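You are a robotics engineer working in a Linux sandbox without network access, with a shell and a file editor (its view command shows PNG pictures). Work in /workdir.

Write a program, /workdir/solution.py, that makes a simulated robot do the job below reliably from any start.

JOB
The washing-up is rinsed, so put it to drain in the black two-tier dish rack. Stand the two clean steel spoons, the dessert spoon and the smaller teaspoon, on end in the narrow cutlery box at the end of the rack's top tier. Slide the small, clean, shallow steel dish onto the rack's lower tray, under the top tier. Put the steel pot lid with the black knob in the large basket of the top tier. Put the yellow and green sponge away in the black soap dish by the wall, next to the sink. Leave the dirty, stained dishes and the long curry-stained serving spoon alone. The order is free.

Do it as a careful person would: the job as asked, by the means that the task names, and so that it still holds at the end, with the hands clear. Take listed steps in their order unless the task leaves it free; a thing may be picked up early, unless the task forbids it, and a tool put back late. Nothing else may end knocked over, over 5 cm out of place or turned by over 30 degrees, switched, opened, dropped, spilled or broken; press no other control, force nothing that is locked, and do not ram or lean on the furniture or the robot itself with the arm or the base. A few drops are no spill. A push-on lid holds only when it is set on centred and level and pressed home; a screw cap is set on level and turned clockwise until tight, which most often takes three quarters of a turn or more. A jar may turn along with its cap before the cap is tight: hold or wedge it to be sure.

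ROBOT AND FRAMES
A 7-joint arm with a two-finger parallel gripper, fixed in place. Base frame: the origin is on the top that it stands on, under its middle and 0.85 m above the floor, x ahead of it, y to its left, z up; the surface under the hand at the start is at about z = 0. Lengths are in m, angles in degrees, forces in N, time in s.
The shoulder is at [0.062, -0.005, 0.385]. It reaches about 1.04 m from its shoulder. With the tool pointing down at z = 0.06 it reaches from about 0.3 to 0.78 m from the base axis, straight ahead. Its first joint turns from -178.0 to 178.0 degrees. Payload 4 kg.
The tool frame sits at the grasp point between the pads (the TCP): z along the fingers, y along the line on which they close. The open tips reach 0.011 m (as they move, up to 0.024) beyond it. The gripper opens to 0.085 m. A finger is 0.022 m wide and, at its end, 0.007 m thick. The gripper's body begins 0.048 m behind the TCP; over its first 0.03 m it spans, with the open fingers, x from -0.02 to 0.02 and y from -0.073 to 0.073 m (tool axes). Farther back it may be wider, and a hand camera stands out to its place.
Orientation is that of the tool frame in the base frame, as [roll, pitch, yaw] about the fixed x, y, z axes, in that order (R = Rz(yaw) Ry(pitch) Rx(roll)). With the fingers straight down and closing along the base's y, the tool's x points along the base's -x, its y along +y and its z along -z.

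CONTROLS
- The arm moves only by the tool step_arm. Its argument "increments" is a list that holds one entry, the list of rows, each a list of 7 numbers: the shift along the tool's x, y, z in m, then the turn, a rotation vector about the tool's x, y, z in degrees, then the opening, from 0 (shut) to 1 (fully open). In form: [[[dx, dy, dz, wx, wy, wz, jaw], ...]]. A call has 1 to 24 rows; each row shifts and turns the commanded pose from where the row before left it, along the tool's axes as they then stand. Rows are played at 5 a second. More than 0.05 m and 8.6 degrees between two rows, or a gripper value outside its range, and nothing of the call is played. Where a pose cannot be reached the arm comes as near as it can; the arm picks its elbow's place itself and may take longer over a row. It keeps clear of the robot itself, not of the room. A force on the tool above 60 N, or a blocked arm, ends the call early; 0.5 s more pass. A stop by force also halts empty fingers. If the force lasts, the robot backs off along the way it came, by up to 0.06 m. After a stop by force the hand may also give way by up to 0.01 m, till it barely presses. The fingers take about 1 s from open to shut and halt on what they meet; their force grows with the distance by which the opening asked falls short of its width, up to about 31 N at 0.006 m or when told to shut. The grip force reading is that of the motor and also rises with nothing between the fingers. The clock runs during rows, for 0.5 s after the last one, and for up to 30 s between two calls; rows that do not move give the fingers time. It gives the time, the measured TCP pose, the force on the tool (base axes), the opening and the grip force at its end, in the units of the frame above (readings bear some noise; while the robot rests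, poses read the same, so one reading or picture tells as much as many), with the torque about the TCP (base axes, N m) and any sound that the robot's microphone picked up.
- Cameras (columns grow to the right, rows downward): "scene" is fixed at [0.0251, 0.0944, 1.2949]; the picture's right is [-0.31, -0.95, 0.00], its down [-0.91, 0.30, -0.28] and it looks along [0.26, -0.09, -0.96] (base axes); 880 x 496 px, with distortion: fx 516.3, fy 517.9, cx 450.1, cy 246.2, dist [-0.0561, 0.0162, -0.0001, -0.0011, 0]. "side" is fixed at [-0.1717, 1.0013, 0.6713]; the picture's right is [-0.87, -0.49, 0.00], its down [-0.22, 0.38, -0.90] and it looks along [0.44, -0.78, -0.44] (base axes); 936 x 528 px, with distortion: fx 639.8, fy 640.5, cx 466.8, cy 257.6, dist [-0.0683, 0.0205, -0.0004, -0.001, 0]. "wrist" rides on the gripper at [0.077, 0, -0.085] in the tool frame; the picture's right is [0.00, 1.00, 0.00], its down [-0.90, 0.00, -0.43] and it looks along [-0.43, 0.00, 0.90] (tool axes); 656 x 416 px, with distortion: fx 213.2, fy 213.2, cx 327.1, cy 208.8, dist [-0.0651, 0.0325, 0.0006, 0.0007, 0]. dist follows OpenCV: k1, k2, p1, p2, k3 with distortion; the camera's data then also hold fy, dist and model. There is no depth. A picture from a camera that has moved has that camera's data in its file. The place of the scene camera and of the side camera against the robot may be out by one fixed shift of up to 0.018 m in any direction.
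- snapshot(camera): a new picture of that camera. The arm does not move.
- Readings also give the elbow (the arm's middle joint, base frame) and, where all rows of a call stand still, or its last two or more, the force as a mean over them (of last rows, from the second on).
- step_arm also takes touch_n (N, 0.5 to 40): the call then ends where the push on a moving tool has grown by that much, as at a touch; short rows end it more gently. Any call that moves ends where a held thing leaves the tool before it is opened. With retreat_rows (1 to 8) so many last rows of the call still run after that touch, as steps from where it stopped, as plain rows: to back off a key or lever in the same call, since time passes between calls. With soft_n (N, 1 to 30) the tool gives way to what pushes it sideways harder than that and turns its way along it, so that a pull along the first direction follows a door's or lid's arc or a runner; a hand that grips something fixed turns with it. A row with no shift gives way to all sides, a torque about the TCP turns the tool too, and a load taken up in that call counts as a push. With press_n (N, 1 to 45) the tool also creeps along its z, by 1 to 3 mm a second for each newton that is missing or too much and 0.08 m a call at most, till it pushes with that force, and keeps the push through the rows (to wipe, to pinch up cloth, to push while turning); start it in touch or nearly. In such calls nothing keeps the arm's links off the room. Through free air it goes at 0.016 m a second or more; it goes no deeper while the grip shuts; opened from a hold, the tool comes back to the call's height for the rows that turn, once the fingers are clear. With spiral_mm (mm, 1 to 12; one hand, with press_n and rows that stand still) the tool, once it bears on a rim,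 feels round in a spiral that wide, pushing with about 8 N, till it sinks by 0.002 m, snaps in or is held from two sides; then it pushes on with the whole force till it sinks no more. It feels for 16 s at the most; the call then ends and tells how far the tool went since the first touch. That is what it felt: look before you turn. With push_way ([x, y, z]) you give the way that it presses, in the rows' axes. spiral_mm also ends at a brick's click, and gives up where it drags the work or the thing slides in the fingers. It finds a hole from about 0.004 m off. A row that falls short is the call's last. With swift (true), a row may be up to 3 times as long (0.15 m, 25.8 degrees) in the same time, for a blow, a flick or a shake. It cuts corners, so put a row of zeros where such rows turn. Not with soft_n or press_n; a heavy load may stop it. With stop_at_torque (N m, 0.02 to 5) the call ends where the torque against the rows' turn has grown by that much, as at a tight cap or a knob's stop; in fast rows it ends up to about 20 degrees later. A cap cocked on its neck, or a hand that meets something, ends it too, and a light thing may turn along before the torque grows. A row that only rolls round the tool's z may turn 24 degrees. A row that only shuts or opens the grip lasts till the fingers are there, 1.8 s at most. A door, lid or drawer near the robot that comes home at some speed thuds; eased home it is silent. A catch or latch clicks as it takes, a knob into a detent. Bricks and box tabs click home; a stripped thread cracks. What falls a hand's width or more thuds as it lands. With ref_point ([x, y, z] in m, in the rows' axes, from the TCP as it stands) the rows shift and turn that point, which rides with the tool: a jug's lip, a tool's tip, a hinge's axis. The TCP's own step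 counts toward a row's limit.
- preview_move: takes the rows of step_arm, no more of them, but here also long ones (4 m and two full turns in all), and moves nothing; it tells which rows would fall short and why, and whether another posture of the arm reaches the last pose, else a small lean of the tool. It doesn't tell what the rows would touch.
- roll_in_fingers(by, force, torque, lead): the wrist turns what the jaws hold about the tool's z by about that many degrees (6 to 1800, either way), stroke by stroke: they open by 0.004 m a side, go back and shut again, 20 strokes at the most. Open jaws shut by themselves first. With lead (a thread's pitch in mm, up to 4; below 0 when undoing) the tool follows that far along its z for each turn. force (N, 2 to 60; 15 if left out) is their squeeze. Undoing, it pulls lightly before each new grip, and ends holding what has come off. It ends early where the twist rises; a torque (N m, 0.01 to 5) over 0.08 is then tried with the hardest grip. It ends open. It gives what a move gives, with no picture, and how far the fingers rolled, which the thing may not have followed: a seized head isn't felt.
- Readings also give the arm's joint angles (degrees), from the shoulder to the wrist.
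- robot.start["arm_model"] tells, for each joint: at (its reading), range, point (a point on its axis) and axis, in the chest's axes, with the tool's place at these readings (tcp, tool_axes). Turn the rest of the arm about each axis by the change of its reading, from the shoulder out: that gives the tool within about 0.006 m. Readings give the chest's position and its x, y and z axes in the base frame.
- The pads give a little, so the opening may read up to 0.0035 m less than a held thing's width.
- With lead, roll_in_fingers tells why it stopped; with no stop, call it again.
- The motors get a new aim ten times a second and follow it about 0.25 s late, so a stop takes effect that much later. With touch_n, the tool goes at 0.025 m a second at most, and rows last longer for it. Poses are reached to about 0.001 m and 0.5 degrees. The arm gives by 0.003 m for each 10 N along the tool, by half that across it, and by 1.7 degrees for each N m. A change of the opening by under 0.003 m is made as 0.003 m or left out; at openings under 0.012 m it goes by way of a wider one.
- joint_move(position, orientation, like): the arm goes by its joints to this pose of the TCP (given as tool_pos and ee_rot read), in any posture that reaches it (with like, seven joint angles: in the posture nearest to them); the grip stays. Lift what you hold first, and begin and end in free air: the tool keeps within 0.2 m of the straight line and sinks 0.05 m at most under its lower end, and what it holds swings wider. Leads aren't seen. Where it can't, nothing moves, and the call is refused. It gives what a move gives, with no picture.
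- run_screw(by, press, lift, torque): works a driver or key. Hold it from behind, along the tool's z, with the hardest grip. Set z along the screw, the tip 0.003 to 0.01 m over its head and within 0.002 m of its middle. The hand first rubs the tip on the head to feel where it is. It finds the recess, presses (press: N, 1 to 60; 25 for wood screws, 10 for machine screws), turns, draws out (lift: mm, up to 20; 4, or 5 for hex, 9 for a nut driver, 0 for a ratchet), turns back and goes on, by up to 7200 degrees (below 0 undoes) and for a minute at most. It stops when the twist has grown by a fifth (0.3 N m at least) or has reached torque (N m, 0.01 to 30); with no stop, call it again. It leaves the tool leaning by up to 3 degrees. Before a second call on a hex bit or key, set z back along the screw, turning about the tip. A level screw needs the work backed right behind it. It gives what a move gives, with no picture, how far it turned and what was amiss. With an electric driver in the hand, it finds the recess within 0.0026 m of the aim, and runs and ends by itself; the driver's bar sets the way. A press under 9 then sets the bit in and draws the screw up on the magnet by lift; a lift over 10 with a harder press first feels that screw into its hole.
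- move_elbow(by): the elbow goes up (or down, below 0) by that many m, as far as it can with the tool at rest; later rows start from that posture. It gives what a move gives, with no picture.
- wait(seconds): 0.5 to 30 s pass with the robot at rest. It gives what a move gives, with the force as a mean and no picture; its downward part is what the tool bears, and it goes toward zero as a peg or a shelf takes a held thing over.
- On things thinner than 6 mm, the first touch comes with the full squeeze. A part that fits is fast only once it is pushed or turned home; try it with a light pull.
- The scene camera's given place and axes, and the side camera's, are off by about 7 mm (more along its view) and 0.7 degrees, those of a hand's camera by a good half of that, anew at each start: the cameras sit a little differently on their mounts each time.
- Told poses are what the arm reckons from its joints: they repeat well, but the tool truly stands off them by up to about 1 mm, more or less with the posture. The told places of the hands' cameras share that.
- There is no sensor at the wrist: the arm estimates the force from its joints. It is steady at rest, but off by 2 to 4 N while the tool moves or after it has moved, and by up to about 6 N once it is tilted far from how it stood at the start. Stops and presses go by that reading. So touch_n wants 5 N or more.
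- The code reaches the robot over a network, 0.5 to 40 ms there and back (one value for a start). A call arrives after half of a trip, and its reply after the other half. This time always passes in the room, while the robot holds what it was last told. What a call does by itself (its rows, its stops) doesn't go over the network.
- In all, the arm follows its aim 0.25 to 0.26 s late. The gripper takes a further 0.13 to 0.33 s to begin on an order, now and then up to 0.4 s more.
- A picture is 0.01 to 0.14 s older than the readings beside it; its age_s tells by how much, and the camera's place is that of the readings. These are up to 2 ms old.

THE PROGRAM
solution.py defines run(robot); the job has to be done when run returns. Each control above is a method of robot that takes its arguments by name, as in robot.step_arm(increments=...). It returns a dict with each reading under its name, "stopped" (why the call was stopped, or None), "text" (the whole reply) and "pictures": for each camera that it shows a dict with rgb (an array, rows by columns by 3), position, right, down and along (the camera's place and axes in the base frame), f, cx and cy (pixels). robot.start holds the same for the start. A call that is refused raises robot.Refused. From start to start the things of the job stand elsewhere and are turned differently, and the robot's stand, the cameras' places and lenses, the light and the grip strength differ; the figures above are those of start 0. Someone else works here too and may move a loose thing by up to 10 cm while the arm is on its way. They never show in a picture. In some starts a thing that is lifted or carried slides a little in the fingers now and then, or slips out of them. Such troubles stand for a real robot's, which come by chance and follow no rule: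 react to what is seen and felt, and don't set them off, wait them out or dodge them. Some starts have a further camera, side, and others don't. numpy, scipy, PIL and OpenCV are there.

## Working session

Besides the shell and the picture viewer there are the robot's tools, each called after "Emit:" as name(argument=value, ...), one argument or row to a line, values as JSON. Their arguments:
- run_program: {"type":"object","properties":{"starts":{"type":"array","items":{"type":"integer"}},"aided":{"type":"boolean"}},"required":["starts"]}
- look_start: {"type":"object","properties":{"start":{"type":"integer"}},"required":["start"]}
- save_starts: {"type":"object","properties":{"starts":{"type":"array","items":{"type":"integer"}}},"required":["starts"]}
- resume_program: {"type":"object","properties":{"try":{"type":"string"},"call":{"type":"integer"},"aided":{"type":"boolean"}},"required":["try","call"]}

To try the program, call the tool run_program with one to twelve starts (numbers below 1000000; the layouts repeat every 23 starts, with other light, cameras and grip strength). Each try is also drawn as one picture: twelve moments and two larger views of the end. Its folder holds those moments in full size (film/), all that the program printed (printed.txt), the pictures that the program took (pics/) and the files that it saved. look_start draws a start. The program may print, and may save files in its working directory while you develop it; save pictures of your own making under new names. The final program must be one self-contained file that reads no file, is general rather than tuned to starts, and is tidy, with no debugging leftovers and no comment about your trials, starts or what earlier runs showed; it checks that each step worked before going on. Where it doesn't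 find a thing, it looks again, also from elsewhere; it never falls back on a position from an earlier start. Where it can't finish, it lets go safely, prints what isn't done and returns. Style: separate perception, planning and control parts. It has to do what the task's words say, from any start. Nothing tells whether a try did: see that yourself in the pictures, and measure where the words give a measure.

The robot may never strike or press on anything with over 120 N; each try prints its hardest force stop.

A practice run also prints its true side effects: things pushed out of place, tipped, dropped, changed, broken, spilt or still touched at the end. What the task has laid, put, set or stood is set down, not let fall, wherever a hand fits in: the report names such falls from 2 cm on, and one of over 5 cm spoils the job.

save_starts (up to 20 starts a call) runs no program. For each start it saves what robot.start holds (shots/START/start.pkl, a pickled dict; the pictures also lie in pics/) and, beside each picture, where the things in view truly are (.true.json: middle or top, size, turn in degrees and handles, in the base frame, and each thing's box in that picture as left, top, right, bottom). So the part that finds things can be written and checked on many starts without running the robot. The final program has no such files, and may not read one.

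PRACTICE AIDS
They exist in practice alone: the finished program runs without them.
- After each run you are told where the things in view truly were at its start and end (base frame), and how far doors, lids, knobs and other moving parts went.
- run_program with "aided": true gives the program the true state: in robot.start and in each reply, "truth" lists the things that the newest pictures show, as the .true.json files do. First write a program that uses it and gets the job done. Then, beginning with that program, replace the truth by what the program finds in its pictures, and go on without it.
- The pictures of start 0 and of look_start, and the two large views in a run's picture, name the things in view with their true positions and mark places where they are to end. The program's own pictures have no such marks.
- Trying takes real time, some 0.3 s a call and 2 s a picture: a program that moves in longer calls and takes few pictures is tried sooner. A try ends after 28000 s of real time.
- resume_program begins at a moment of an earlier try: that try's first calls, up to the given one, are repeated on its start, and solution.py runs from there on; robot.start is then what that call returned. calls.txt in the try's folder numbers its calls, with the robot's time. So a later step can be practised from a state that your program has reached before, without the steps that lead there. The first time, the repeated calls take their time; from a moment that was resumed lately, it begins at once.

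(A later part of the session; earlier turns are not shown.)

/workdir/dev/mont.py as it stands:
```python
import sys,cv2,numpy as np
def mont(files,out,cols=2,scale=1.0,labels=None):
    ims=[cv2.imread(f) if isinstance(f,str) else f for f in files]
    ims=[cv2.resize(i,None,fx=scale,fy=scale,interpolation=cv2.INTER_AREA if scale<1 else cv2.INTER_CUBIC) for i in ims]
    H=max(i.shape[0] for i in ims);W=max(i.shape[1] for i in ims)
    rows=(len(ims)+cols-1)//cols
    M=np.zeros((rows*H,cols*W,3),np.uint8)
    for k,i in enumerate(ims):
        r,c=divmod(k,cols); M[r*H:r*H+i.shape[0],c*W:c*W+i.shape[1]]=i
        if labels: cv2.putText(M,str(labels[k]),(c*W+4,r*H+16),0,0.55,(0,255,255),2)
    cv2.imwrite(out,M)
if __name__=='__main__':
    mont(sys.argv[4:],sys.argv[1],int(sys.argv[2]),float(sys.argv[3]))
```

View /workdir/dev/m1.png

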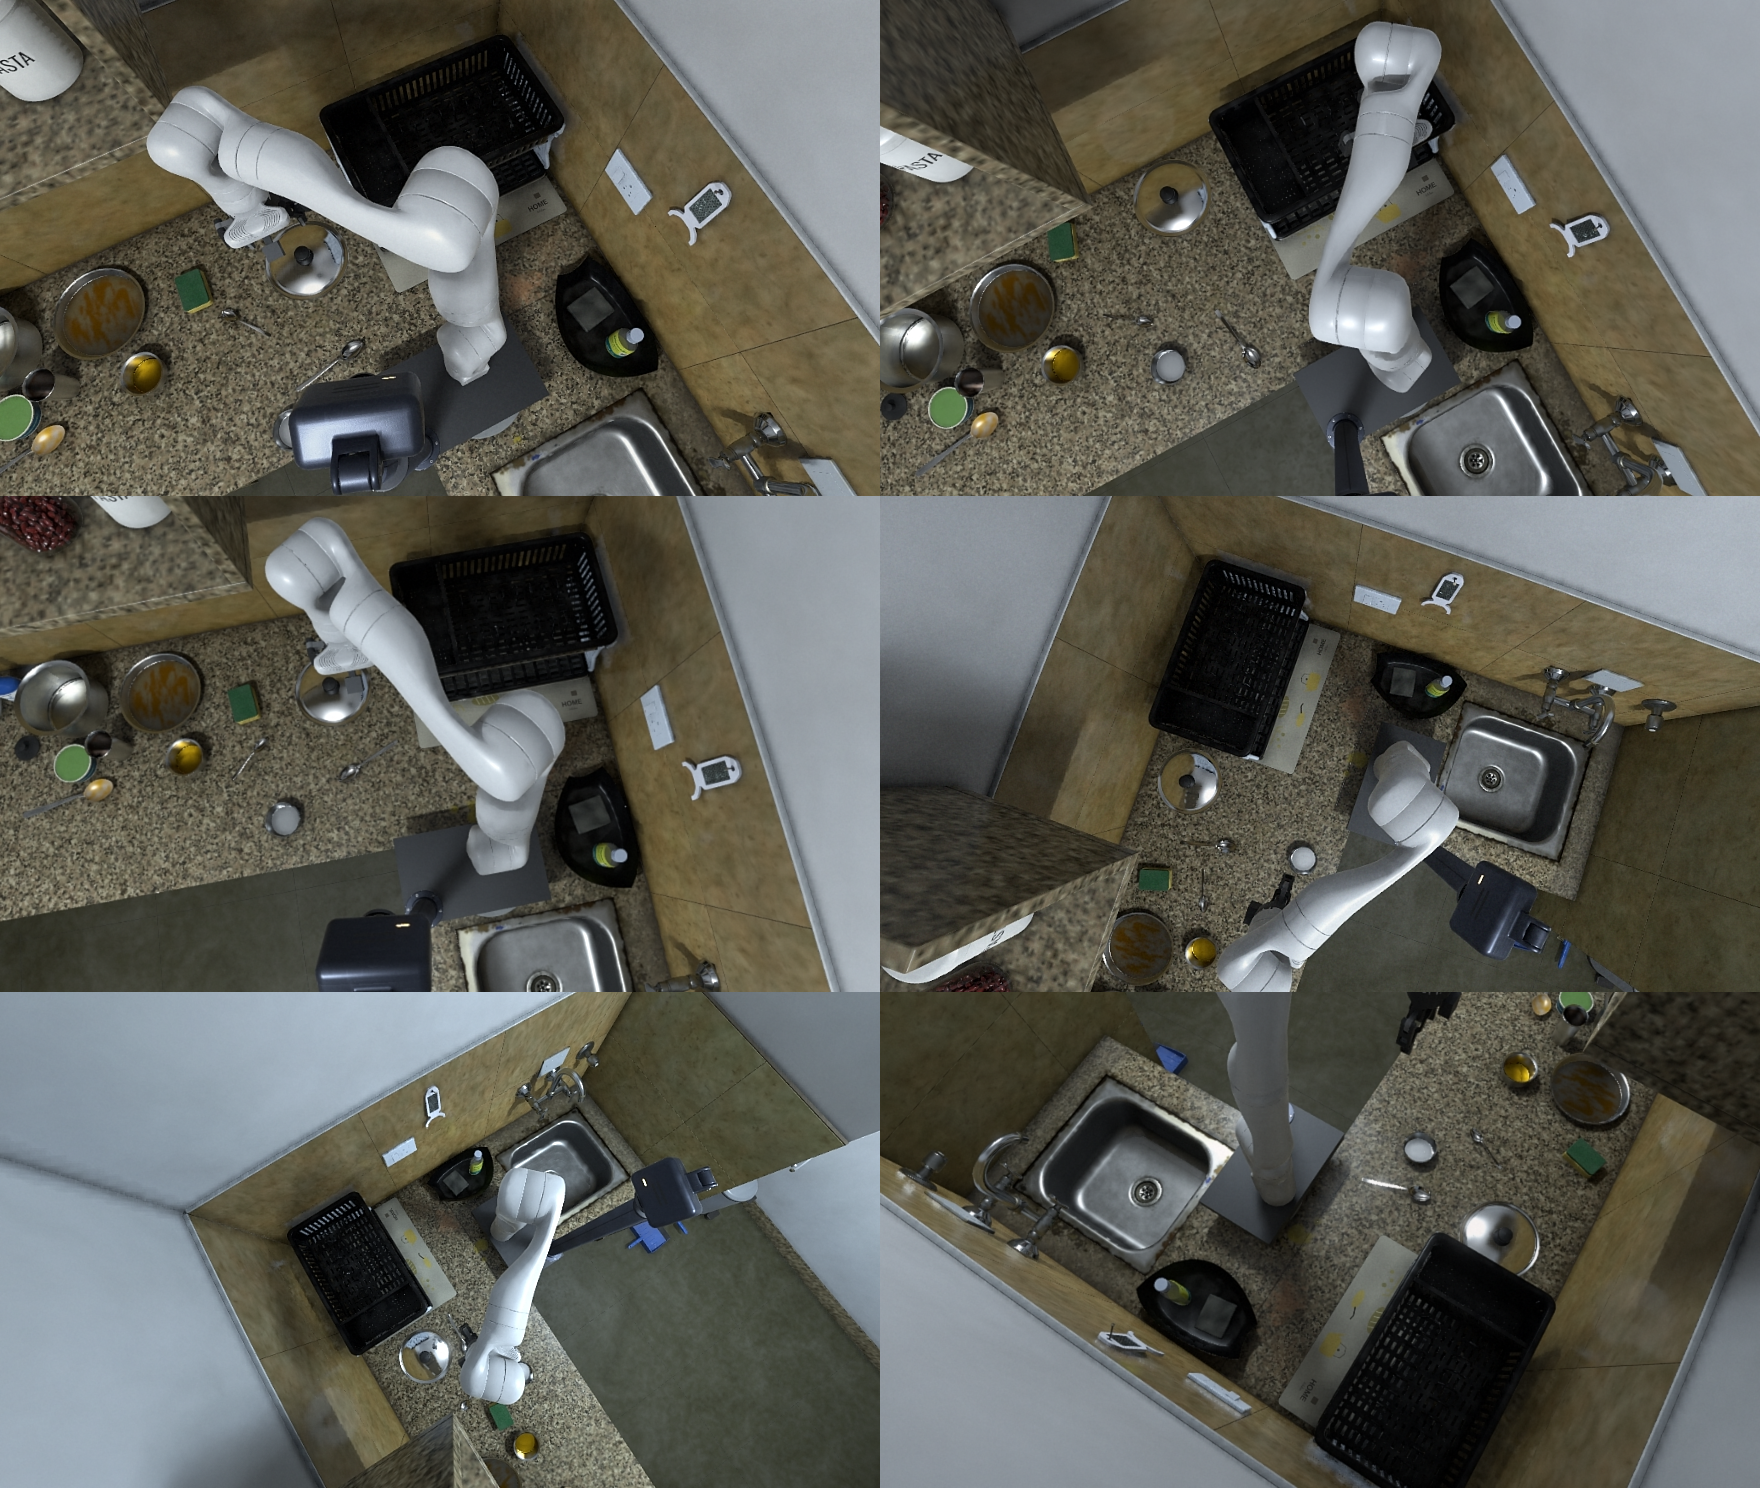

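```bash
cd /workdir; cat > dev/summ2.py <<'E'
import json,pickle,glob,numpy as np
for i in range(40):
    s=pickle.load(open(f'shots/{i}/start.pkl','rb'))
    T={}
    for c in s['pictures']:
        for t in json.load(open(f'shots/{i}/pics/000_{c}.true.json'))['things']: T[t['name']]=t
    def g(n):
        t=T.get(n)
        if not t: return '-'
        c=t.get('centre',t.get('top'))
        y=t.get('yaw')
        if y is None:
            k=np.array(t['corners']);e=[k[1]-k[0],k[2]-k[1]];e=max(e,key=lambda v:np.hypot(*v[:2]));y=np.degrees(np.arctan2(e[1],e[0]))
        return f"{c[0]:.3f},{c[1]:.3f}/{y:.0f}"
    w=s['pictures']['wrist']
    print(i,len(s['pictures']),'soap',g('black soap dish'),'box',g('dish rack cutlery box'),'lid',g('pot lid'),'spg',g('sponge'),'sp',g('spoon'),'ts',g('teaspoon'),'dish',g('steel chutney dish'),'| tool',np.round(s['tool_pos'],2),'f',w['f'],w['rgb'].shape[:2], s['joint angles'] if i<23 else '')
E
python3 dev/summ2.py; grep -h '^     ' dev/summ.txt | sed 's/\[.*//' | sort | uniq -c
```

```text
0 3 soap 0.055,-0.284/180 box 0.581,0.039/180 lid 0.624,0.311/101 spg 0.700,0.509/174 sp 0.293,0.274/179 ts 0.446,0.535/-144 dish 0.241,0.405/68 | tool [0.44 0.24 0.42] f 213.2 (416, 656) [18.5, 20.6, -20.9, 79.9, 7.3, 80.9, 140.7]
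1 3 soap 0.005,-0.334/180 box 0.543,-0.011/180 lid 0.481,0.235/98 spg 0.527,0.518/-1 sp 0.204,0.287/-82 ts 0.392,0.430/38 dish 0.107,0.415/7 | tool [0.36 0.21 0.45] f 213.2 (416, 656) [12.2, 9.6, -27.7, 88.5, 4.6, 83.0, 139.9]
2 3 soap 0.055,-0.284/180 box 0.578,0.039/180 lid 0.682,0.297/60 spg 0.710,0.607/162 sp 0.265,0.311/-170 ts 0.445,0.543/-128 dish 0.283,0.497/-37 | tool [ 0.43 -0.15  0.47] f 213.2 (416, 656) [20.7, 17.0, 60.1, 81.8, -14.7, 89.5, -141.6]
3 3 soap 0.055,-0.284/180 box 0.596,0.039/180 lid 0.557,0.323/-24 spg 0.556,0.569/8 sp 0.340,0.257/115 ts 0.405,0.576/-50 dish 0.223,0.499/28 | tool [0.42 0.18 0.5 ] f 213.2 (416, 656) [-0.8, 16.0, -38.0, 74.0, 9.8, 93.2, 144.5]
4 3 soap 0.055,-0.284/180 box 0.586,0.039/180 lid 0.649,0.245/-94 spg 0.644,0.574/17 sp 0.522,0.418/-165 ts 0.488,0.561/111 dish 0.214,0.362/-94 | tool [0.24 0.37 0.46] f 213.2 (416, 656) [61.7, 13.0, -2.9, 81.3, 0.6, 85.8, 115.5]
5 3 soap 0.055,-0.284/180 box 0.593,0.039/180 lid 0.583,0.251/-89 spg 0.451,0.595/83 sp 0.423,0.254/88 ts 0.506,0.472/26 dish 0.298,0.511/156 | tool [0.38 0.26 0.46] f 213.2 (416, 656) [24.0, 14.6, -19.6, 80.8, 4.9, 85.4, 136.7]
6 3 soap 0.055,-0.334/180 box 0.582,-0.011/180 lid 0.602,0.216/81 spg 0.695,0.541/164 sp 0.299,0.195/15 ts 0.453,0.427/155 dish 0.297,0.323/0 | tool [0.22 0.31 0.47] f 213.2 (416, 656) [61.7, 4.3, -0.7, 89.9, 0.1, 85.8, 117.5]
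7 3 soap 0.055,-0.284/180 box 0.580,0.039/180 lid 0.635,0.315/58 spg 0.514,0.597/111 sp 0.435,0.276/89 ts 0.461,0.497/174 dish 0.202,0.344/-31 | tool [0.22 0.38 0.42] f 213.2 (416, 656) [65.9, 14.3, -1.5, 87.8, 0.4, 77.9, 112.5]
8 3 soap 0.055,-0.334/180 box 0.599,-0.011/180 lid 0.636,0.344/171 spg 0.401,0.505/86 sp 0.396,0.264/101 ts 0.479,0.539/96 dish 0.266,0.463/-171 | tool [0.4  0.23 0.44] f 213.2 (416, 656) [13.7, 15.6, -27.9, 83.7, 7.3, 82.6, 138.4]
9 3 soap 0.055,-0.334/180 box 0.577,-0.011/180 lid 0.659,0.297/-169 spg 0.618,0.573/82 sp 0.349,0.276/158 ts 0.449,0.540/78 dish 0.243,0.464/-75 | tool [0.23 0.39 0.41] f 213.2 (416, 656) [64.5, 17.1, -2.2, 85.5, 0.7, 77.4, 113.2]
10 3 soap 0.055,-0.284/180 box 0.596,0.039/180 lid 0.559,0.311/163 spg 0.649,0.537/72 sp 0.297,0.426/-27 ts 0.476,0.545/-104 dish 0.288,0.218/-98 | tool [0.38 0.25 0.47] f 213.2 (416, 656) [31.1, 13.0, -9.4, 79.6, 2.1, 87.6, 139.7]
11 3 soap 0.005,-0.334/180 box 0.531,-0.011/180 lid 0.511,0.287/178 spg 0.576,0.510/43 sp 0.285,0.246/-78 ts 0.405,0.500/-37 dish 0.214,0.454/-31 | tool [0.28 0.36 0.42] f 213.2 (416, 656) [57.6, 16.2, -1.6, 84.2, 0.5, 79.6, 120.8]
12 3 soap 0.055,-0.334/180 box 0.579,-0.011/180 lid 0.599,0.242/-149 spg 0.670,0.570/165 sp 0.225,0.236/-100 ts 0.448,0.470/-131 dish 0.285,0.485/-32 | tool [ 0.43 -0.19  0.45] f 213.2 (416, 656) [-3.4, 15.7, 32.9, 81.3, -8.4, 85.5, -143.9]
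13 3 soap 0.055,-0.334/180 box 0.597,-0.011/180 lid 0.675,0.301/101 spg 0.701,0.568/90 sp 0.424,0.286/100 ts 0.489,0.595/-179 dish 0.231,0.495/18 | tool [ 0.44 -0.14  0.48] f 213.2 (416, 656) [18.0, 16.3, 54.1, 80.4, -13.3, 89.8, -145.0]
14 3 soap 0.055,-0.334/180 box 0.603,-0.011/180 lid 0.631,0.237/77 spg 0.748,0.526/172 sp 0.434,0.286/-81 ts 0.504,0.449/172 dish 0.323,0.453/-110 | tool [ 0.44 -0.13  0.47] f 213.2 (416, 656) [25.6, 17.7, 62.8, 83.1, -15.6, 88.5, -143.6]
15 3 soap 0.005,-0.334/180 box 0.547,-0.011/180 lid 0.600,0.233/154 spg 0.537,0.556/68 sp 0.215,0.207/91 ts 0.421,0.482/-97 dish 0.221,0.433/-102 | tool [0.21 0.41 0.43] f 213.2 (416, 656) [67.5, 17.3, -3.0, 81.2, 0.9, 81.5, 109.5]
16 3 soap 0.005,-0.334/180 box 0.593,-0.011/180 lid 0.641,0.237/-108 spg 0.561,0.515/166 sp 0.413,0.213/-74 ts 0.398,0.498/41 dish 0.256,0.274/-25 | tool [ 0.43 -0.15  0.42] f 213.2 (416, 656) [7.4, 14.7, 39.4, 89.8, -9.5, 78.9, -147.1]
17 3 soap 0.055,-0.284/180 box 0.648,0.038/180 lid 0.688,0.276/-6 spg 0.566,0.605/158 sp 0.366,0.323/-159 ts 0.480,0.515/-176 dish 0.185,0.572/162 | tool [0.23 0.3  0.48] f 213.2 (416, 656) [59.5, 3.9, 0.3, 88.5, -0.1, 87.6, 120.7]
18 3 soap 0.005,-0.284/180 box 0.546,0.039/180 lid 0.485,0.315/120 spg 0.620,0.582/159 sp 0.214,0.240/-13 ts 0.388,0.550/-90 dish 0.143,0.496/-156 | tool [ 0.44 -0.13  0.4 ] f 213.2 (416, 656) [21.7, 18.1, 55.1, 93.3, -15.2, 76.6, -144.3]
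19 3 soap 0.055,-0.284/180 box 0.584,0.039/180 lid 0.660,0.371/-4 spg 0.551,0.556/0 sp 0.365,0.319/-168 ts 0.415,0.418/-6 dish 0.177,0.363/139 | tool [0.44 0.23 0.46] f 213.2 (416, 656) [17.1, 19.5, -21.2, 73.6, 6.9, 88.2, 142.5]
20 3 soap 0.055,-0.284/180 box 0.593,0.039/180 lid 0.632,0.387/5 spg 0.650,0.604/81 sp 0.429,0.372/79 ts 0.450,0.604/-132 dish 0.283,0.313/-136 | tool [0.2  0.41 0.41] f 213.2 (416, 656) [70.0, 18.1, -1.6, 84.8, 0.4, 77.2, 108.5]
21 3 soap 0.055,-0.284/180 box 0.610,0.039/180 lid 0.646,0.333/99 spg 0.632,0.543/147 sp 0.441,0.277/79 ts 0.435,0.537/6 dish 0.287,0.281/58 | tool [0.22 0.4  0.45] f 213.2 (416, 656) [77.7, 16.7, 13.7, 79.6, -4.0, 84.2, 115.8]
22 3 soap 0.055,-0.284/180 box 0.591,0.039/180 lid 0.681,0.291/176 spg 0.535,0.571/147 sp 0.307,0.248/-32 ts 0.433,0.550/-90 dish 0.194,0.533/-128 | tool [0.36 0.31 0.46] f 213.2 (416, 656) [49.1, 16.1, 3.5, 78.1, -1.0, 85.9, 134.3]
23 3 soap 0.055,-0.284/180 box 0.581,0.039/180 lid 0.624,0.311/101 spg 0.700,0.509/174 sp 0.293,0.274/179 ts 0.446,0.535/-144 dish 0.241,0.405/68 | tool [0.32 0.33 0.4 ] f 213.2 (416, 656) 
24 3 soap 0.005,-0.334/180 box 0.543,-0.011/180 lid 0.481,0.235/98 spg 0.527,0.518/-1 sp 0.204,0.287/-82 ts 0.392,0.430/38 dish 0.107,0.415/7 | tool [0.21 0.41 0.44] f 213.2 (416, 656) 
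25 3 soap 0.055,-0.284/180 box 0.578,0.039/180 lid 0.682,0.297/60 spg 0.710,0.607/162 sp 0.265,0.311/-170 ts 0.445,0.543/-128 dish 0.283,0.497/-37 | tool [0.21 0.31 0.49] f 213.2 (416, 656) 
26 3 soap 0.055,-0.284/180 box 0.596,0.039/180 lid 0.557,0.323/-24 spg 0.556,0.569/8 sp 0.340,0.257/115 ts 0.405,0.576/-50 dish 0.223,0.499/28 | tool [ 0.44 -0.14  0.5 ] f 213.2 (416, 656) 
27 3 soap 0.055,-0.284/180 box 0.586,0.039/180 lid 0.649,0.245/-94 spg 0.644,0.574/17 sp 0.522,0.418/-165 ts 0.488,0.561/111 dish 0.214,0.362/-94 | tool [ 0.43 -0.16  0.46] f 213.2 (416, 656) 
28 3 soap 0.055,-0.284/180 box 0.593,0.039/180 lid 0.583,0.251/-89 spg 0.451,0.595/84 sp 0.423,0.254/88 ts 0.506,0.472/26 dish 0.298,0.511/156 | tool [0.38 0.01 0.5 ] f 213.2 (416, 656) 
29 3 soap 0.055,-0.334/180 box 0.582,-0.011/180 lid 0.602,0.216/81 spg 0.695,0.541/163 sp 0.299,0.195/16 ts 0.453,0.427/155 dish 0.297,0.323/0 | tool [0.24 0.39 0.4 ] f 213.2 (416, 656) 
30 3 soap 0.055,-0.284/180 box 0.580,0.039/180 lid 0.635,0.315/58 spg 0.514,0.597/111 sp 0.435,0.276/89 ts 0.461,0.497/174 dish 0.202,0.344/-31 | tool [ 0.46 -0.06  0.4 ] f 213.2 (416, 656) 
31 3 soap 0.055,-0.334/180 box 0.599,-0.011/180 lid 0.636,0.344/171 spg 0.401,0.505/86 sp 0.396,0.264/101 ts 0.479,0.539/96 dish 0.266,0.463/-171 | tool [ 0.41 -0.21  0.47] f 213.2 (416, 656) 
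32 3 soap 0.055,-0.334/180 box 0.577,-0.011/180 lid 0.659,0.297/-169 spg 0.618,0.573/82 sp 0.349,0.276/158 ts 0.449,0.540/78 dish 0.243,0.464/-75 | tool [ 0.43 -0.17  0.47] f 213.2 (416, 656) 
33 3 soap 0.055,-0.284/180 box 0.596,0.039/180 lid 0.559,0.311/163 spg 0.649,0.537/72 sp 0.297,0.426/-27 ts 0.476,0.545/-104 dish 0.288,0.218/-98 | tool [0.29 0.31 0.41] f 213.2 (416, 656) 
34 3 soap 0.005,-0.334/180 box 0.531,-0.011/180 lid 0.511,0.287/178 spg 0.576,0.510/42 sp 0.285,0.246/-78 ts 0.405,0.500/-37 dish 0.214,0.454/-31 | tool [0.46 0.   0.42] f 213.2 (416, 656) 
35 3 soap 0.055,-0.334/180 box 0.579,-0.011/180 lid 0.599,0.242/-149 spg 0.670,0.570/165 sp 0.225,0.236/-100 ts 0.448,0.470/-131 dish 0.285,0.485/-32 | tool [0.43 0.17 0.42] f 213.2 (416, 656) 
36 3 soap 0.055,-0.334/180 box 0.597,-0.011/180 lid 0.675,0.301/101 spg 0.701,0.568/90 sp 0.424,0.286/100 ts 0.489,0.595/-179 dish 0.231,0.495/18 | tool [ 0.44 -0.14  0.4 ] f 213.2 (416, 656) 
37 3 soap 0.055,-0.334/180 box 0.603,-0.011/180 lid 0.631,0.237/77 spg 0.748,0.526/172 sp 0.434,0.286/-81 ts 0.504,0.449/172 dish 0.323,0.453/-110 | tool [0.37 0.25 0.49] f 213.2 (416, 656) 
38 3 soap 0.005,-0.334/180 box 0.547,-0.011/180 lid 0.600,0.233/154 spg 0.537,0.556/68 sp 0.215,0.207/91 ts 0.421,0.482/-97 dish 0.221,0.433/-102 | tool [ 0.44 -0.15  0.4 ] f 213.2 (416, 656) 
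39 3 soap 0.005,-0.334/180 box 0.593,-0.011/180 lid 0.641,0.237/-108 spg 0.561,0.515/166 sp 0.413,0.213/-73 ts 0.398,0.498/41 dish 0.256,0.274/-25 | tool [0.33 0.34 0.44] f 213.2 (416, 656) 
     40      black soap dish 
      6      canister 
     15      dish rack 
     40      dish rack cutlery box 
     40      dish rack lower tray 
     40      dish rack top basket 
      5      drying mat 
      7      hand grater 
     40      pot lid 
     13      sink wall socket switch 
     40      sponge 
     40      spoon 
     40      steel chutney dish 
     40      teaspoon 
```

```bash
cd /workdir; python3 dev/mont.py dev/m1.png 2 0.9 shots/{1,2,4,5,6,17}/pics/000_side.png; grep -E "drying mat|dish rack \[" dev/summ.txt | sort | uniq | head -30
```

```text
     dish rack [0.531, -0.188, 0.138] [0.292, 0.492, 0.269] 180.0 
     dish rack [0.546, -0.138, 0.138] [0.292, 0.492, 0.269] 180.0 
     dish rack [0.547, -0.188, 0.138] [0.292, 0.492, 0.269] 180.0 
     dish rack [0.577, -0.188, 0.138] [0.292, 0.492, 0.269] 180.0 
     dish rack [0.578, -0.138, 0.138] [0.292, 0.492, 0.269] 180.0 
     dish rack [0.579, -0.188, 0.138] [0.292, 0.492, 0.269] 180.0 
     dish rack [0.58, -0.138, 0.138] [0.292, 0.492, 0.269] 180.0 
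     dish rack [0.586, -0.138, 0.138] [0.292, 0.492, 0.269] 180.0 
     dish rack [0.593, -0.138, 0.138] [0.292, 0.492, 0.269] 180.0 
     dish rack [0.593, -0.188, 0.138] [0.292, 0.492, 0.269] 180.0 
     dish rack [0.596, -0.138, 0.138] [0.292, 0.492, 0.269] 180.0 
     dish rack [0.597, -0.188, 0.138] [0.292, 0.492, 0.269] 180.0 
     dish rack [0.599, -0.188, 0.138] [0.292, 0.492, 0.269] 180.0 
     dish rack [0.603, -0.188, 0.138] [0.292, 0.492, 0.269] 180.0 
     drying mat [0.492, -0.133, 0.002] [0.396, 0.5, 0.004] 180.0 
     drying mat [0.493, -0.183, 0.002] [0.396, 0.5, 0.004] 180.0 
     drying mat [0.526, -0.133, 0.002] [0.396, 0.5, 0.004] 180.0 
     drying mat [0.539, -0.183, 0.002] [0.396, 0.5, 0.004] 180.0 
     drying mat [0.543, -0.183, 0.002] [0.396, 0.5, 0.004] 180.0 
```

View /workdir/dev/m1.png

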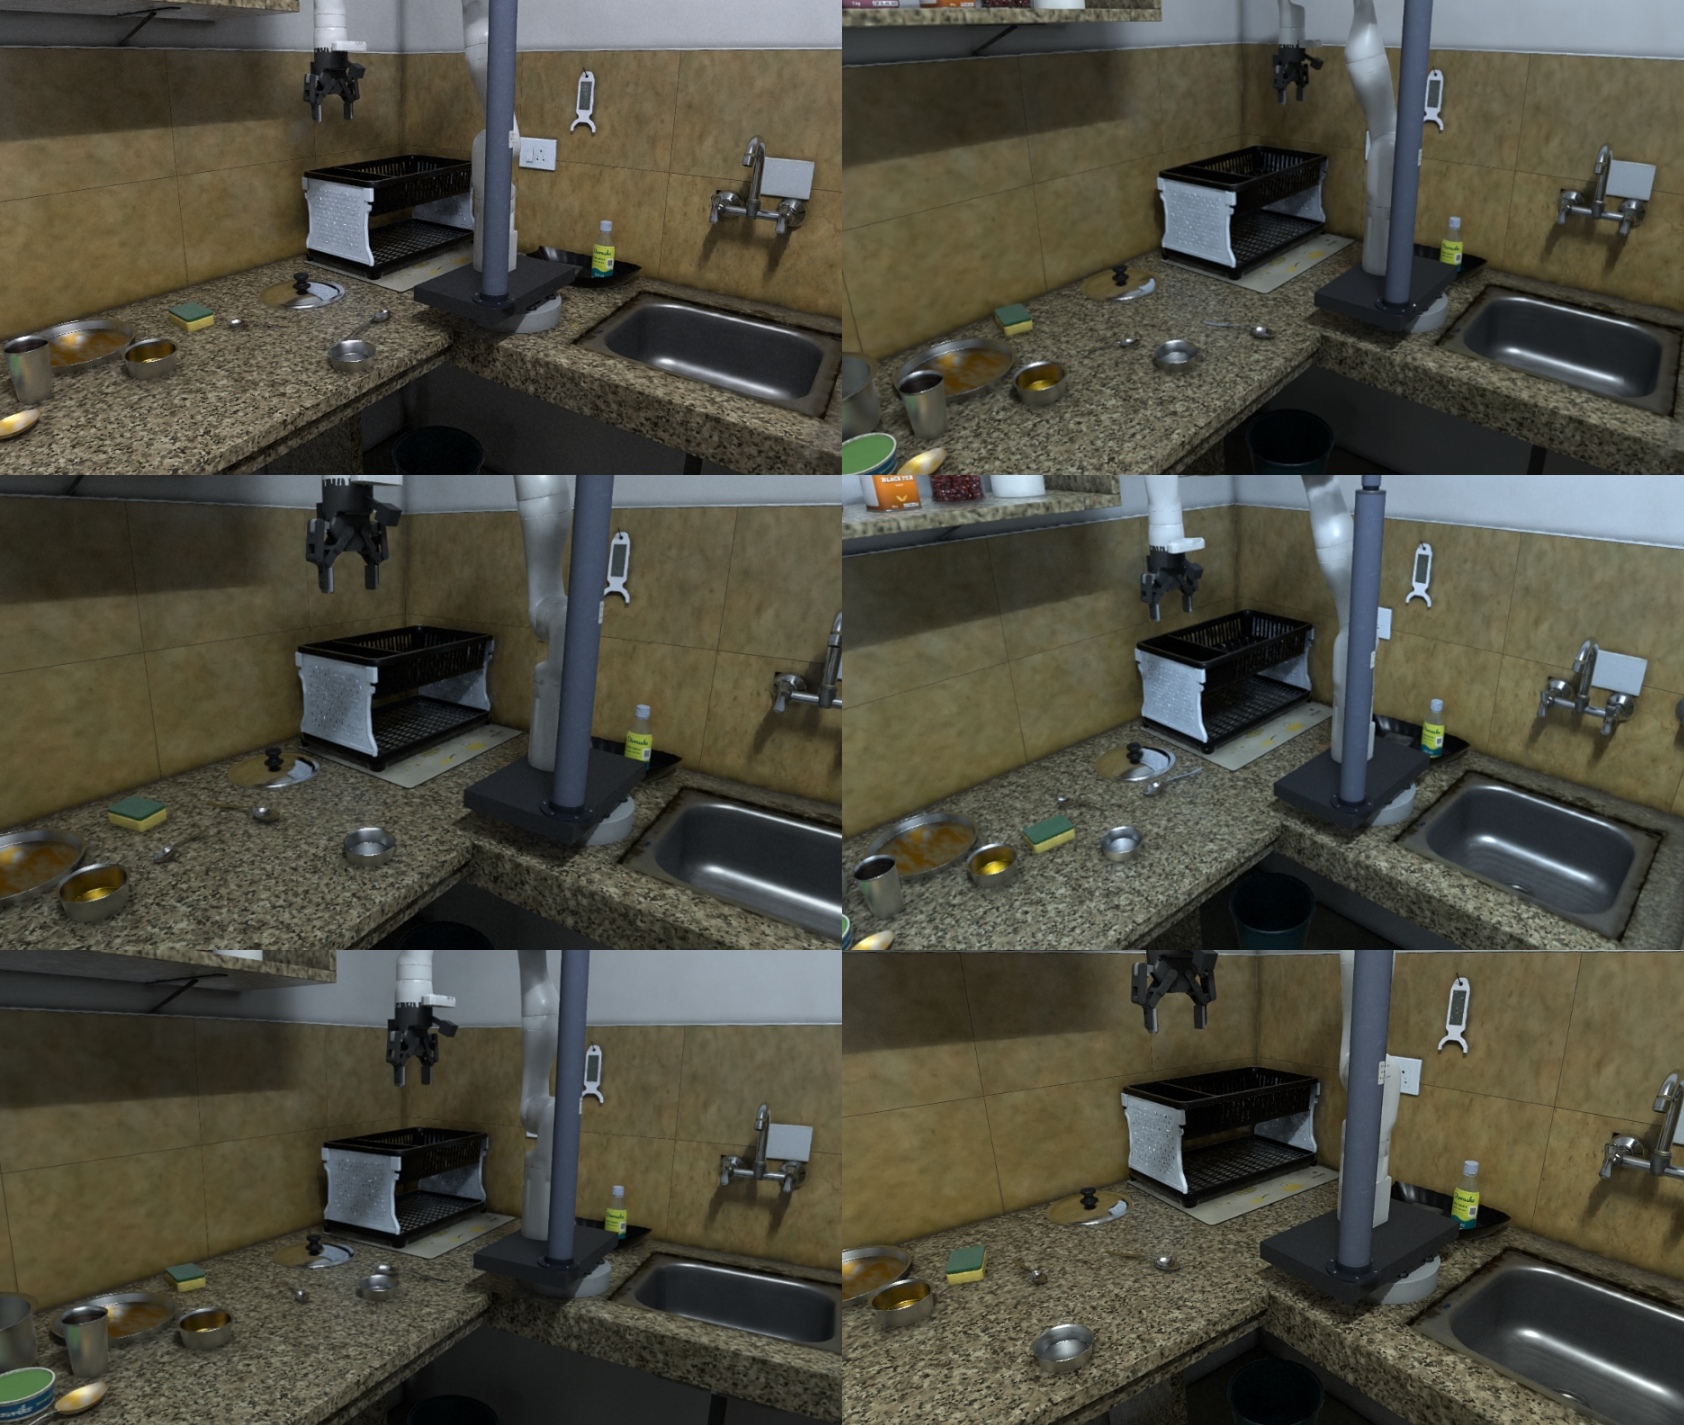

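```bash
cd /workdir; cat > dev/base.py <<'E'
import numpy as np, pickle, time
from scipy.spatial.transform import Rotation as Rot
def tool_R(heading=0., tilt=0.):
    """heading: where the camera looks; tilt: fingers swing from straight down toward heading."""
    return (Rot.from_euler('z',heading,degrees=True)*Rot.from_euler('y',-tilt,degrees=True)).as_matrix()@np.diag([-1.,1,-1])
class Arm:
    def __init__(s,robot):
        s.r=robot; s.take(robot.start); s.jaw=1.; s.n=0; s.shots=[]
    def take(s,o):
        s.o=o; s.p=np.array(o['tool_pos'],float); s.R=Rot.from_euler('xyz',o['ee_rot'],degrees=True).as_matrix(); return o
    def rows(s,p,R,jaw,step=0.045,turn=8.):
        p=np.array(p,float); rv=Rot.from_matrix(s.R.T@R).as_rotvec()
        n=max(1,int(np.ceil(max(np.linalg.norm(p-s.p)/step,np.degrees(np.linalg.norm(rv))/turn))))
        out=[];Rk=s.R
        for k in range(n):
            out.append([*map(float,Rk.T@(p-s.p)/n),*map(float,np.degrees(rv)/n),float(jaw)]); Rk=Rk@Rot.from_rotvec(rv/n).as_matrix()
        return out
    def go(s,p,R=None,jaw=None,step=0.045,turn=8.,**kw):
        R=s.R if R is None else R
        if jaw is not None: s.jaw=jaw
        rows=s.rows(p,R,s.jaw,step,turn)
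        for k in range(0,len(rows),24):
            o=s.take(s.r.step_arm(increments=[rows[k:k+24]],**kw))
            if o['stopped']: break
        print('go',np.round(p,3),'->',o['tool_pos'],o['ee_rot'],'q',o['joint angles'],'F',o['wrist_force'],'w',o['grip_width'],o['gripper_force'],'t',o['time'],o['stopped'] or '',list(o.get('pictures',{})))
        return o
    def shot(s,cam='wrist',tag=''):
        o=s.r.snapshot(camera=cam); pic=o['pictures'][cam]
        s.shots.append(dict(pic=pic,tag=tag,cam=cam,p=s.p.copy(),R=s.R.copy(),truth=o.get('truth'),q=s.o['joint angles'],w=s.o['grip_width']))
        return pic
    def dump(s):
        pickle.dump(s.shots,open('shots.pkl','wb'))
E
cat > dev/e1.py <<'E'
def run(robot):
    a=Arm(robot)
    print([m for m in dir(robot) if not m.startswith('_')])
    o=a.go([0.42,0.3,0.40],tool_R(0)); print(o['text']); print(o.keys())
    a.shot()
    for z in (0.3,0.2,0.12):
        a.go([0.37,0.3,z],tool_R(0)); a.shot()
    a.go([0.50,0.53,0.2],tool_R(0)); a.shot()
    a.go([0.50,0.53,0.1],tool_R(0)); a.shot()
    a.go([0.64,0.31,0.15],tool_R(0)); a.shot()
    a.go([0.5,0.31,0.36],tool_R(0))
    a.go([0.55,0.15,0.34],tool_R(0)); a.shot()
    a.go([0.62,0.04,0.34],tool_R(0)); a.shot()
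    a.go([0.55,0.04,0.31],tool_R(0)); a.shot()
    a.go([0.58,-0.04,0.33],tool_R(-90)); a.shot()
    a.go([0.58,-0.15,0.40],tool_R(0)); a.shot()
    a.go([0.38,-0.1,0.38],tool_R(0)); a.shot()
    a.go([0.36,-0.05,0.15],tool_R(0,10)); a.shot()
    a.go([0.39,-0.05,0.1],tool_R(0,25)); a.shot(); a.shot('side')
    a.go([0.36,-0.05,0.25],tool_R(0,0))
    a.go([0.30,-0.2,0.3],tool_R(-60,0))
    a.go([0.22,-0.25,0.25],tool_R(-90,0)); a.shot()
    a.go([0.12,-0.28,0.22],tool_R(-90,0)); a.shot(); a.shot('side'); a.shot('scene')
    a.dump()
E
cat dev/base.py dev/e1.py > solution.py
```

```text
(no output)
```

Emit:
run_program(
  starts=[0],
  aided=true,
)

```text
start 0: the program ran to its end; ended at 33 s after 40 calls; force stops 1, the hardest at 154 N; side effects: none; picture: runs/003_start0/film.png
truly, at the start (base frame, m): spoon middle [0.293, 0.274, 0.009], turned 179.0 degrees; dish rack cutlery box top [0.581, 0.039, 0.179], turned 180.0 degrees; teaspoon middle [0.446, 0.535, 0.007], turned -144.0 degrees; steel chutney dish middle [0.241, 0.405, 0.015], turned 68.0 degrees; dish rack lower tray top [0.581, -0.138, 0.033], turned 180.0 degrees; pot lid middle [0.624, 0.311, 0.028], turned 101.0 degrees; dish rack top basket top [0.581, -0.186, 0.179], turned 180.0 degrees; sponge middle [0.7, 0.509, 0.016]; black soap dish top [0.055, -0.284, 0.004], turned 180.0 degrees; canister middle [0.65, 0.43, 0.773], turned -97.0 degrees
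truly, at the end (base frame, m): spoon middle [0.293, 0.274, 0.009], turned 179.0 degrees; dish rack cutlery box top [0.581, 0.039, 0.179], turned 180.0 degrees; teaspoon middle [0.446, 0.535, 0.007], turned -144.0 degrees; steel chutney dish middle [0.241, 0.405, 0.015], turned 68.0 degrees; dish rack lower tray top [0.581, -0.138, 0.033], turned 180.0 degrees; pot lid middle [0.624, 0.311, 0.028], turned 101.0 degrees; dish rack top basket top [0.581, -0.186, 0.179], turned 180.0 degrees; sponge middle [0.7, 0.509, 0.016]; black soap dish top [0.055, -0.284, 0.004], turned 180.0 degrees; lid middle [-0.017, -0.296, 0.157], turned -178.0 degrees; dish soap bottle middle [-0.017, -0.296, 0.084], turned -178.0 degrees; sink wall socket switch middle [0.276, -0.39, 0.31], turned to -7.0 degrees (shut -7.0, open 7.0); scrub pad middle [0.089, -0.291, 0.01]; black soap dish middle [0.047, -0.283, 0.025], turned 180.0 degrees; hand grater middle [0.11, -0.392, 0.47], turned 180.0 degrees; left tap handle middle [-0.289, -0.281, 0.243], turned to 0.0 degrees (shut 0.0, open 90.0)
truly, parts that move: sink wall socket switch turns from -7 (shut) to 7 (open) degrees: -7 at the start, -7 to -7 on the way, -7 at the end; left tap handle turns from 0 (shut) to 90 (open) degrees: 0 at the start, 0 to 0 on the way, 0 at the end
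41.2, 16.1, 68.8, 123.3] F [-2.1, -0.1, -2.5] w 0.0851 0.1 t 7.6  []
go [0.64 0.31 0.15] -> [0.6405, 0.3112, 0.15] [179.7, -0.3, 180.0] q [21.1, 63.3, -18.8, 51.0, 17.6, 68.1, 143.5] F [-0.4, -0.3, 0.4] w 0.0851 0.1 t 9.3  []
go [0.5  0.31 0.36] -> [0.5153, 0.3107, 0.3334] [-179.8, -0.2, -179.9] q [23.4, 38.2, -21.1, 68.0, 13.3, 76.4, 136.6] F [-1.1, -1.3, 0.9] w 0.0851 0.1 t 11.2 stopped in row 6: the force on the tool passed its limit at 154 N (the readings are from after the stop); the commanded pose is now the measured one []
go [0.55 0.15 0.34] -> [0.5502, 0.15, 0.3401] [179.6, 0.1, -179.9] q [3.5, 32.4, -22.5, 77.2, 12.1, 72.5, 153.7] F [-1.2, -1.6, -0.6] w 0.0851 0.2 t 12.5  []
go [0.62 0.04 0.34] -> [0.6202, 0.0399, 0.3401] [-179.8, 0.2, -180.0] q [-5.4, 38.8, -19.1, 65.2, 12.3, 77.8, 167.8] F [-1.7, -0.7, 0.5] w 0.0851 0.0 t 13.8  []
go [0.55 0.04 0.31] -> [0.5491, 0.04, 0.3107] [-180.0, 0.3, 180.0] q [-8.5, 30.8, -20.7, 85.4, 11.5, 65.6, 165.7] F [-1.4, -1.7, -0.9] w 0.0851 0.0 t 14.9  []
go [ 0.58 -0.04  0.33] -> [0.5811, -0.0397, 0.3292] [-179.7, 0.0, 89.8] q [-4.2, 32.5, 0.5, 76.1, -0.3, 71.7, 94.6] F [0.9, -2.5, -1.5] w 0.0851 0.0 t 17.8  []
go [ 0.58 -0.15  0.4 ] -> [0.5795, -0.1507, 0.4004] [-180.0, -0.1, -179.9] q [-39.7, 41.6, -53.1, 61.1, 32.1, 90.7, 175.4] F [-1.4, -1.1, -0.4] w 0.0851 0.1 t 21.0  []
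go [ 0.38 -0.1   0.38] -> [0.3797, -0.0997, 0.3796] [-179.8, 0.2, 180.0] q [-78.5, 31.9, -92.1, 104.3, 32.8, 78.9, 159.0] F [0.5, -2.7, -0.1] w 0.0851 0.1 t 22.6  []
go [ 0.36 -0.05  0.15] -> [0.3596, -0.0484, 0.1511] [179.9, 9.7, -180.0] q [-45.4, 35.2, -46.2, 140.3, 82.6, 23.4, 107.3] F [-0.8, 0.6, -1.2] w 0.0851 0.1 t 24.6  []
go [ 0.39 -0.05  0.1 ] -> [0.3725, -0.0505, 0.1292] [-179.9, 16.2, -179.9] q [-51.3, 48.4, -56.5, 145.1, 112.2, 38.5, 80.7] F [1.3, 0.0, -0.9] w 0.0851 0.0 t 26.1  []
go [ 0.36 -0.05  0.25] -> [0.36, -0.0503, 0.2501] [179.9, -0.1, -179.8] q [-64.3, 38.2, -80.6, 123.6, 45.4, 58.7, 138.5] F [-1.1, -0.2, 0.2] w 0.0851 0.0 t 28.3  []
go [ 0.3 -0.2  0.3] -> [0.2996, -0.2001, 0.3005] [179.8, 0.0, 119.7] q [-98.2, 27.9, -79.0, 117.4, 31.5, 60.7, 123.7] F [-0.8, -0.2, -0.1] w 0.0851 0.1 t 30.5  []
go [ 0.22 -0.25  0.25] -> [0.2191, -0.2496, 0.2499] [-179.8, 0.1, 89.9] q [-108.0, 26.6, -66.8, 125.1, 33.3, 49.0, 110.2] F [-1.5, 0.9, -0.2] w 0.0851 0.0 t 32.0  []
go [ 0.12 -0.28  0.22] -> [0.1203, -0.2804, 0.2195] [179.9, -0.1, 90.1] q [-125.8, 30.3, -64.2, 129.2, 40.3, 44.3, 123.8] F [0.4, 0.4, -0.7] w 0.0851 0.1 t 33.3  []
```

```bash
cd /workdir/runs/003_start0; ls . film pics | head -80; head -30 printed.txt; head -22 calls.txt
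```

```text
.:
calls.txt
film
film.png
pics
printed.txt
shots.pkl
solution.py

film:
00_0s.png
01_6s.png
02_6s.png
03_13s.png
04_18s.png
05_18s.png
06_25s.png
07_25s.png
08_31s.png
09_33s.png
10_33s.png
11_33s.png

pics:
000_scene.json
000_scene.png
000_side.json
000_side.png
000_wrist.json
000_wrist.png
002_wrist.json
002_wrist.png
004_wrist.json
004_wrist.png
006_wrist.json
006_wrist.png
008_wrist.json
008_wrist.png
011_wrist.json
011_wrist.png
013_wrist.json
013_wrist.png
015_wrist.json
015_wrist.png
019_wrist.json
019_wrist.png
021_wrist.json
021_wrist.png
023_wrist.json
023_wrist.png
026_wrist.json
026_wrist.png
028_wrist.json
028_wrist.png
030_wrist.json
030_wrist.png
033_wrist.json
033_wrist.png
035_wrist.json
035_wrist.png
036_side.json
036_side.png
041_wrist.json
041_wrist.png
043_wrist.json
043_wrist.png
044_side.json
044_side.png
045_scene.json
045_scene.png
['Refused', 'start']
go [0.42 0.3  0.4 ] -> [0.4196, 0.3007, 0.4001] [-179.8, 0.0, -180.0] q [25.7, 24.3, -22.0, 78.5, 9.2, 79.0, 132.3] F [-2.0, 0.0, -0.9] w 0.0851 0.1 t 1.0  []
time: 1.0
tool_pos: [0.4196, 0.3007, 0.4001]
ee_rot: [-179.8, 0.0, -180.0]
wrist_force: [-2.0, 0.0, -0.9]
torque: [-0.03, -0.46, -0.02]
grip_width: 0.0851
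gripper_force: 0.1
joint angles: [25.7, 24.3, -22.0, 78.5, 9.2, 79.0, 132.3]
elbow: [0.2169, 0.069, 0.769]
joints allow a turn about the tool's z of: [360.0, -90.0]
chest position: [0.0, 0.0002, 0.3847]
chest axes: [[1.0, 0.0, 0.0], [0.0, 1.0, 0.0], [0.0, 0.0, 1.0]]
dict_keys(['stopped', 'text', 'time', 'tool_pos', 'ee_rot', 'wrist_force', 'torque', 'grip_width', 'gripper_force', 'joint angles', 'elbow', "joints allow a turn about the tool's z of", 'chest position', 'chest axes', 'truth', 'pictures'])
go [0.37 0.3  0.3 ] -> [0.3701, 0.2988, 0.2995] [179.8, 0.1, -179.9] q [27.5, 24.6, -22.9, 98.3, 10.8, 59.1, 126.0] F [-0.2, -2.6, -1.5] w 0.0851 0.2 t 2.1  []
go [0.37 0.3  0.2 ] -> [0.3694, 0.3007, 0.2002] [180.0, -0.3, -180.0] q [31.0, 33.5, -18.7, 105.5, 14.6, 43.6, 122.5] F [-0.7, -0.1, 0.1] w 0.0851 0.0 t 3.3  []
go [0.37 0.3  0.12] -> [0.3707, 0.2996, 0.1195] [-179.7, 0.1, 179.9] q [33.9, 42.4, -14.7, 108.7, 19.6, 31.5, 118.0] F [-1.3, 0.4, 0.5] w 0.0851 0.0 t 4.2  []
go [0.5  0.53 0.2 ] -> [0.4998, 0.5299, 0.2011] [179.8, 0.2, -180.0] q [45.9, 65.0, -16.3, 36.3, 15.0, 79.7, 124.4] F [-0.5, -1.5, -0.7] w 0.0851 0.0 t 6.4  []
go [0.5  0.53 0.1 ] -> [0.4999, 0.5299, 0.1012] [179.9, 0.1, 179.9] q [45.5, 71.3, -15.8, 41.2, 16.1, 68.8, 123.3] F [-2.1, -0.1, -2.5] w 0.0851 0.1 t 7.6  []
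go [0.64 0.31 0.15] -> [0.6405, 0.3112, 0.15] [179.7, -0.3, 180.0] q [21.1, 63.3, -18.8, 51.0, 17.6, 68.1, 143.5] F [-0.4, -0.3, 0.4] w 0.0851 0.1 t 9.3  []
go [0.5  0.31 0.36] -> [0.5153, 0.3107, 0.3334] [-179.8, -0.2, -179.9] q [23.4, 38.2, -21.1, 68.0, 13.3, 76.4, 136.6] F [-1.1, -1.3, 0.9] w 0.0851 0.1 t 11.2 stopped in row 6: the force on the tool passed its limit at 154 N (the readings are from after the stop); the commanded pose is now the measured one []
go [0.55 0.15 0.34] -> [0.5502, 0.15, 0.3401] [179.6, 0.1, -179.9] q [3.5, 32.4, -22.5, 77.2, 12.1, 72.5, 153.7] F [-1.2, -1.6, -0.6] w 0.0851 0.2 t 12.5  []
go [0.62 0.04 0.34] -> [0.6202, 0.0399, 0.3401] [-179.8, 0.2, -180.0] q [-5.4, 38.8, -19.1, 65.2, 12.3, 77.8, 167.8] F [-1.7, -0.7, 0.5] w 0.0851 0.0 t 13.8  []
go [0.55 0.04 0.31] -> [0.5491, 0.04, 0.3107] [-180.0, 0.3, 180.0] q [-8.5, 30.8, -20.7, 85.4, 11.5, 65.6, 165.7] F [-1.4, -1.7, -0.9] w 0.0851 0.0 t 14.9  []
go [ 0.58 -0.04  0.33] -> [0.5811, -0.0397, 0.3292] [-179.7, 0.0, 89.8] q [-4.2, 32.5, 0.5, 76.1, -0.3, 71.7, 94.6] F [0.9, -2.5, -1.5] w 0.0851 0.0 t 17.8  []
go [ 0.58 -0.15  0.4 ] -> [0.5795, -0.1507, 0.4004] [-180.0, -0.1, -179.9] q [-39.7, 41.6, -53.1, 61.1, 32.1, 90.7, 175.4] F [-1.4, -1.1, -0.4] w 0.0851 0.1 t 21.0  []
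go [ 0.38 -0.1   0.38] -> [0.3797, -0.0997, 0.3796] [-179.8, 0.2, 180.0] q [-78.5, 31.9, -92.1, 104.3, 32.8, 78.9, 159.0] F [0.5, -2.7, -0.1] w 0.0851 0.1 t 22.6  []
go [ 0.36 -0.05  0.15] -> [0.3596, -0.0484, 0.1511] [179.9, 9.7, -180.0] q [-45.4, 35.2, -46.2, 140.3, 82.6, 23.4, 107.3] F [-0.8, 0.6, -1.2] w 0.0851 0.1 t 24.6  []
go [ 0.39 -0.05  0.1 ] -> [0.3725, -0.0505, 0.1292] [-179.9, 16.2, -179.9] q [-51.3, 48.4, -56.5, 145.1, 112.2, 38.5, 80.7] F [1.3, 0.0, -0.9] w 0.0851 0.0 t 26.1  []
1 1.0 s step_arm
2 1.0 s snapshot
3 2.1 s step_arm
4 2.1 s snapshot
5 3.3 s step_arm
6 3.3 s snapshot
7 4.2 s step_arm
8 4.2 s snapshot
9 6.4 s step_arm
10 6.4 s snapshot
11 7.6 s step_arm
12 7.6 s snapshot
13 9.3 s step_arm
14 9.3 s snapshot
15 11.2 s step_arm
16 12.5 s step_arm
17 12.5 s snapshot
18 13.8 s step_arm
19 13.8 s snapshot
20 14.9 s step_arm
21 14.9 s snapshot
22 17.8 s step_arm
```

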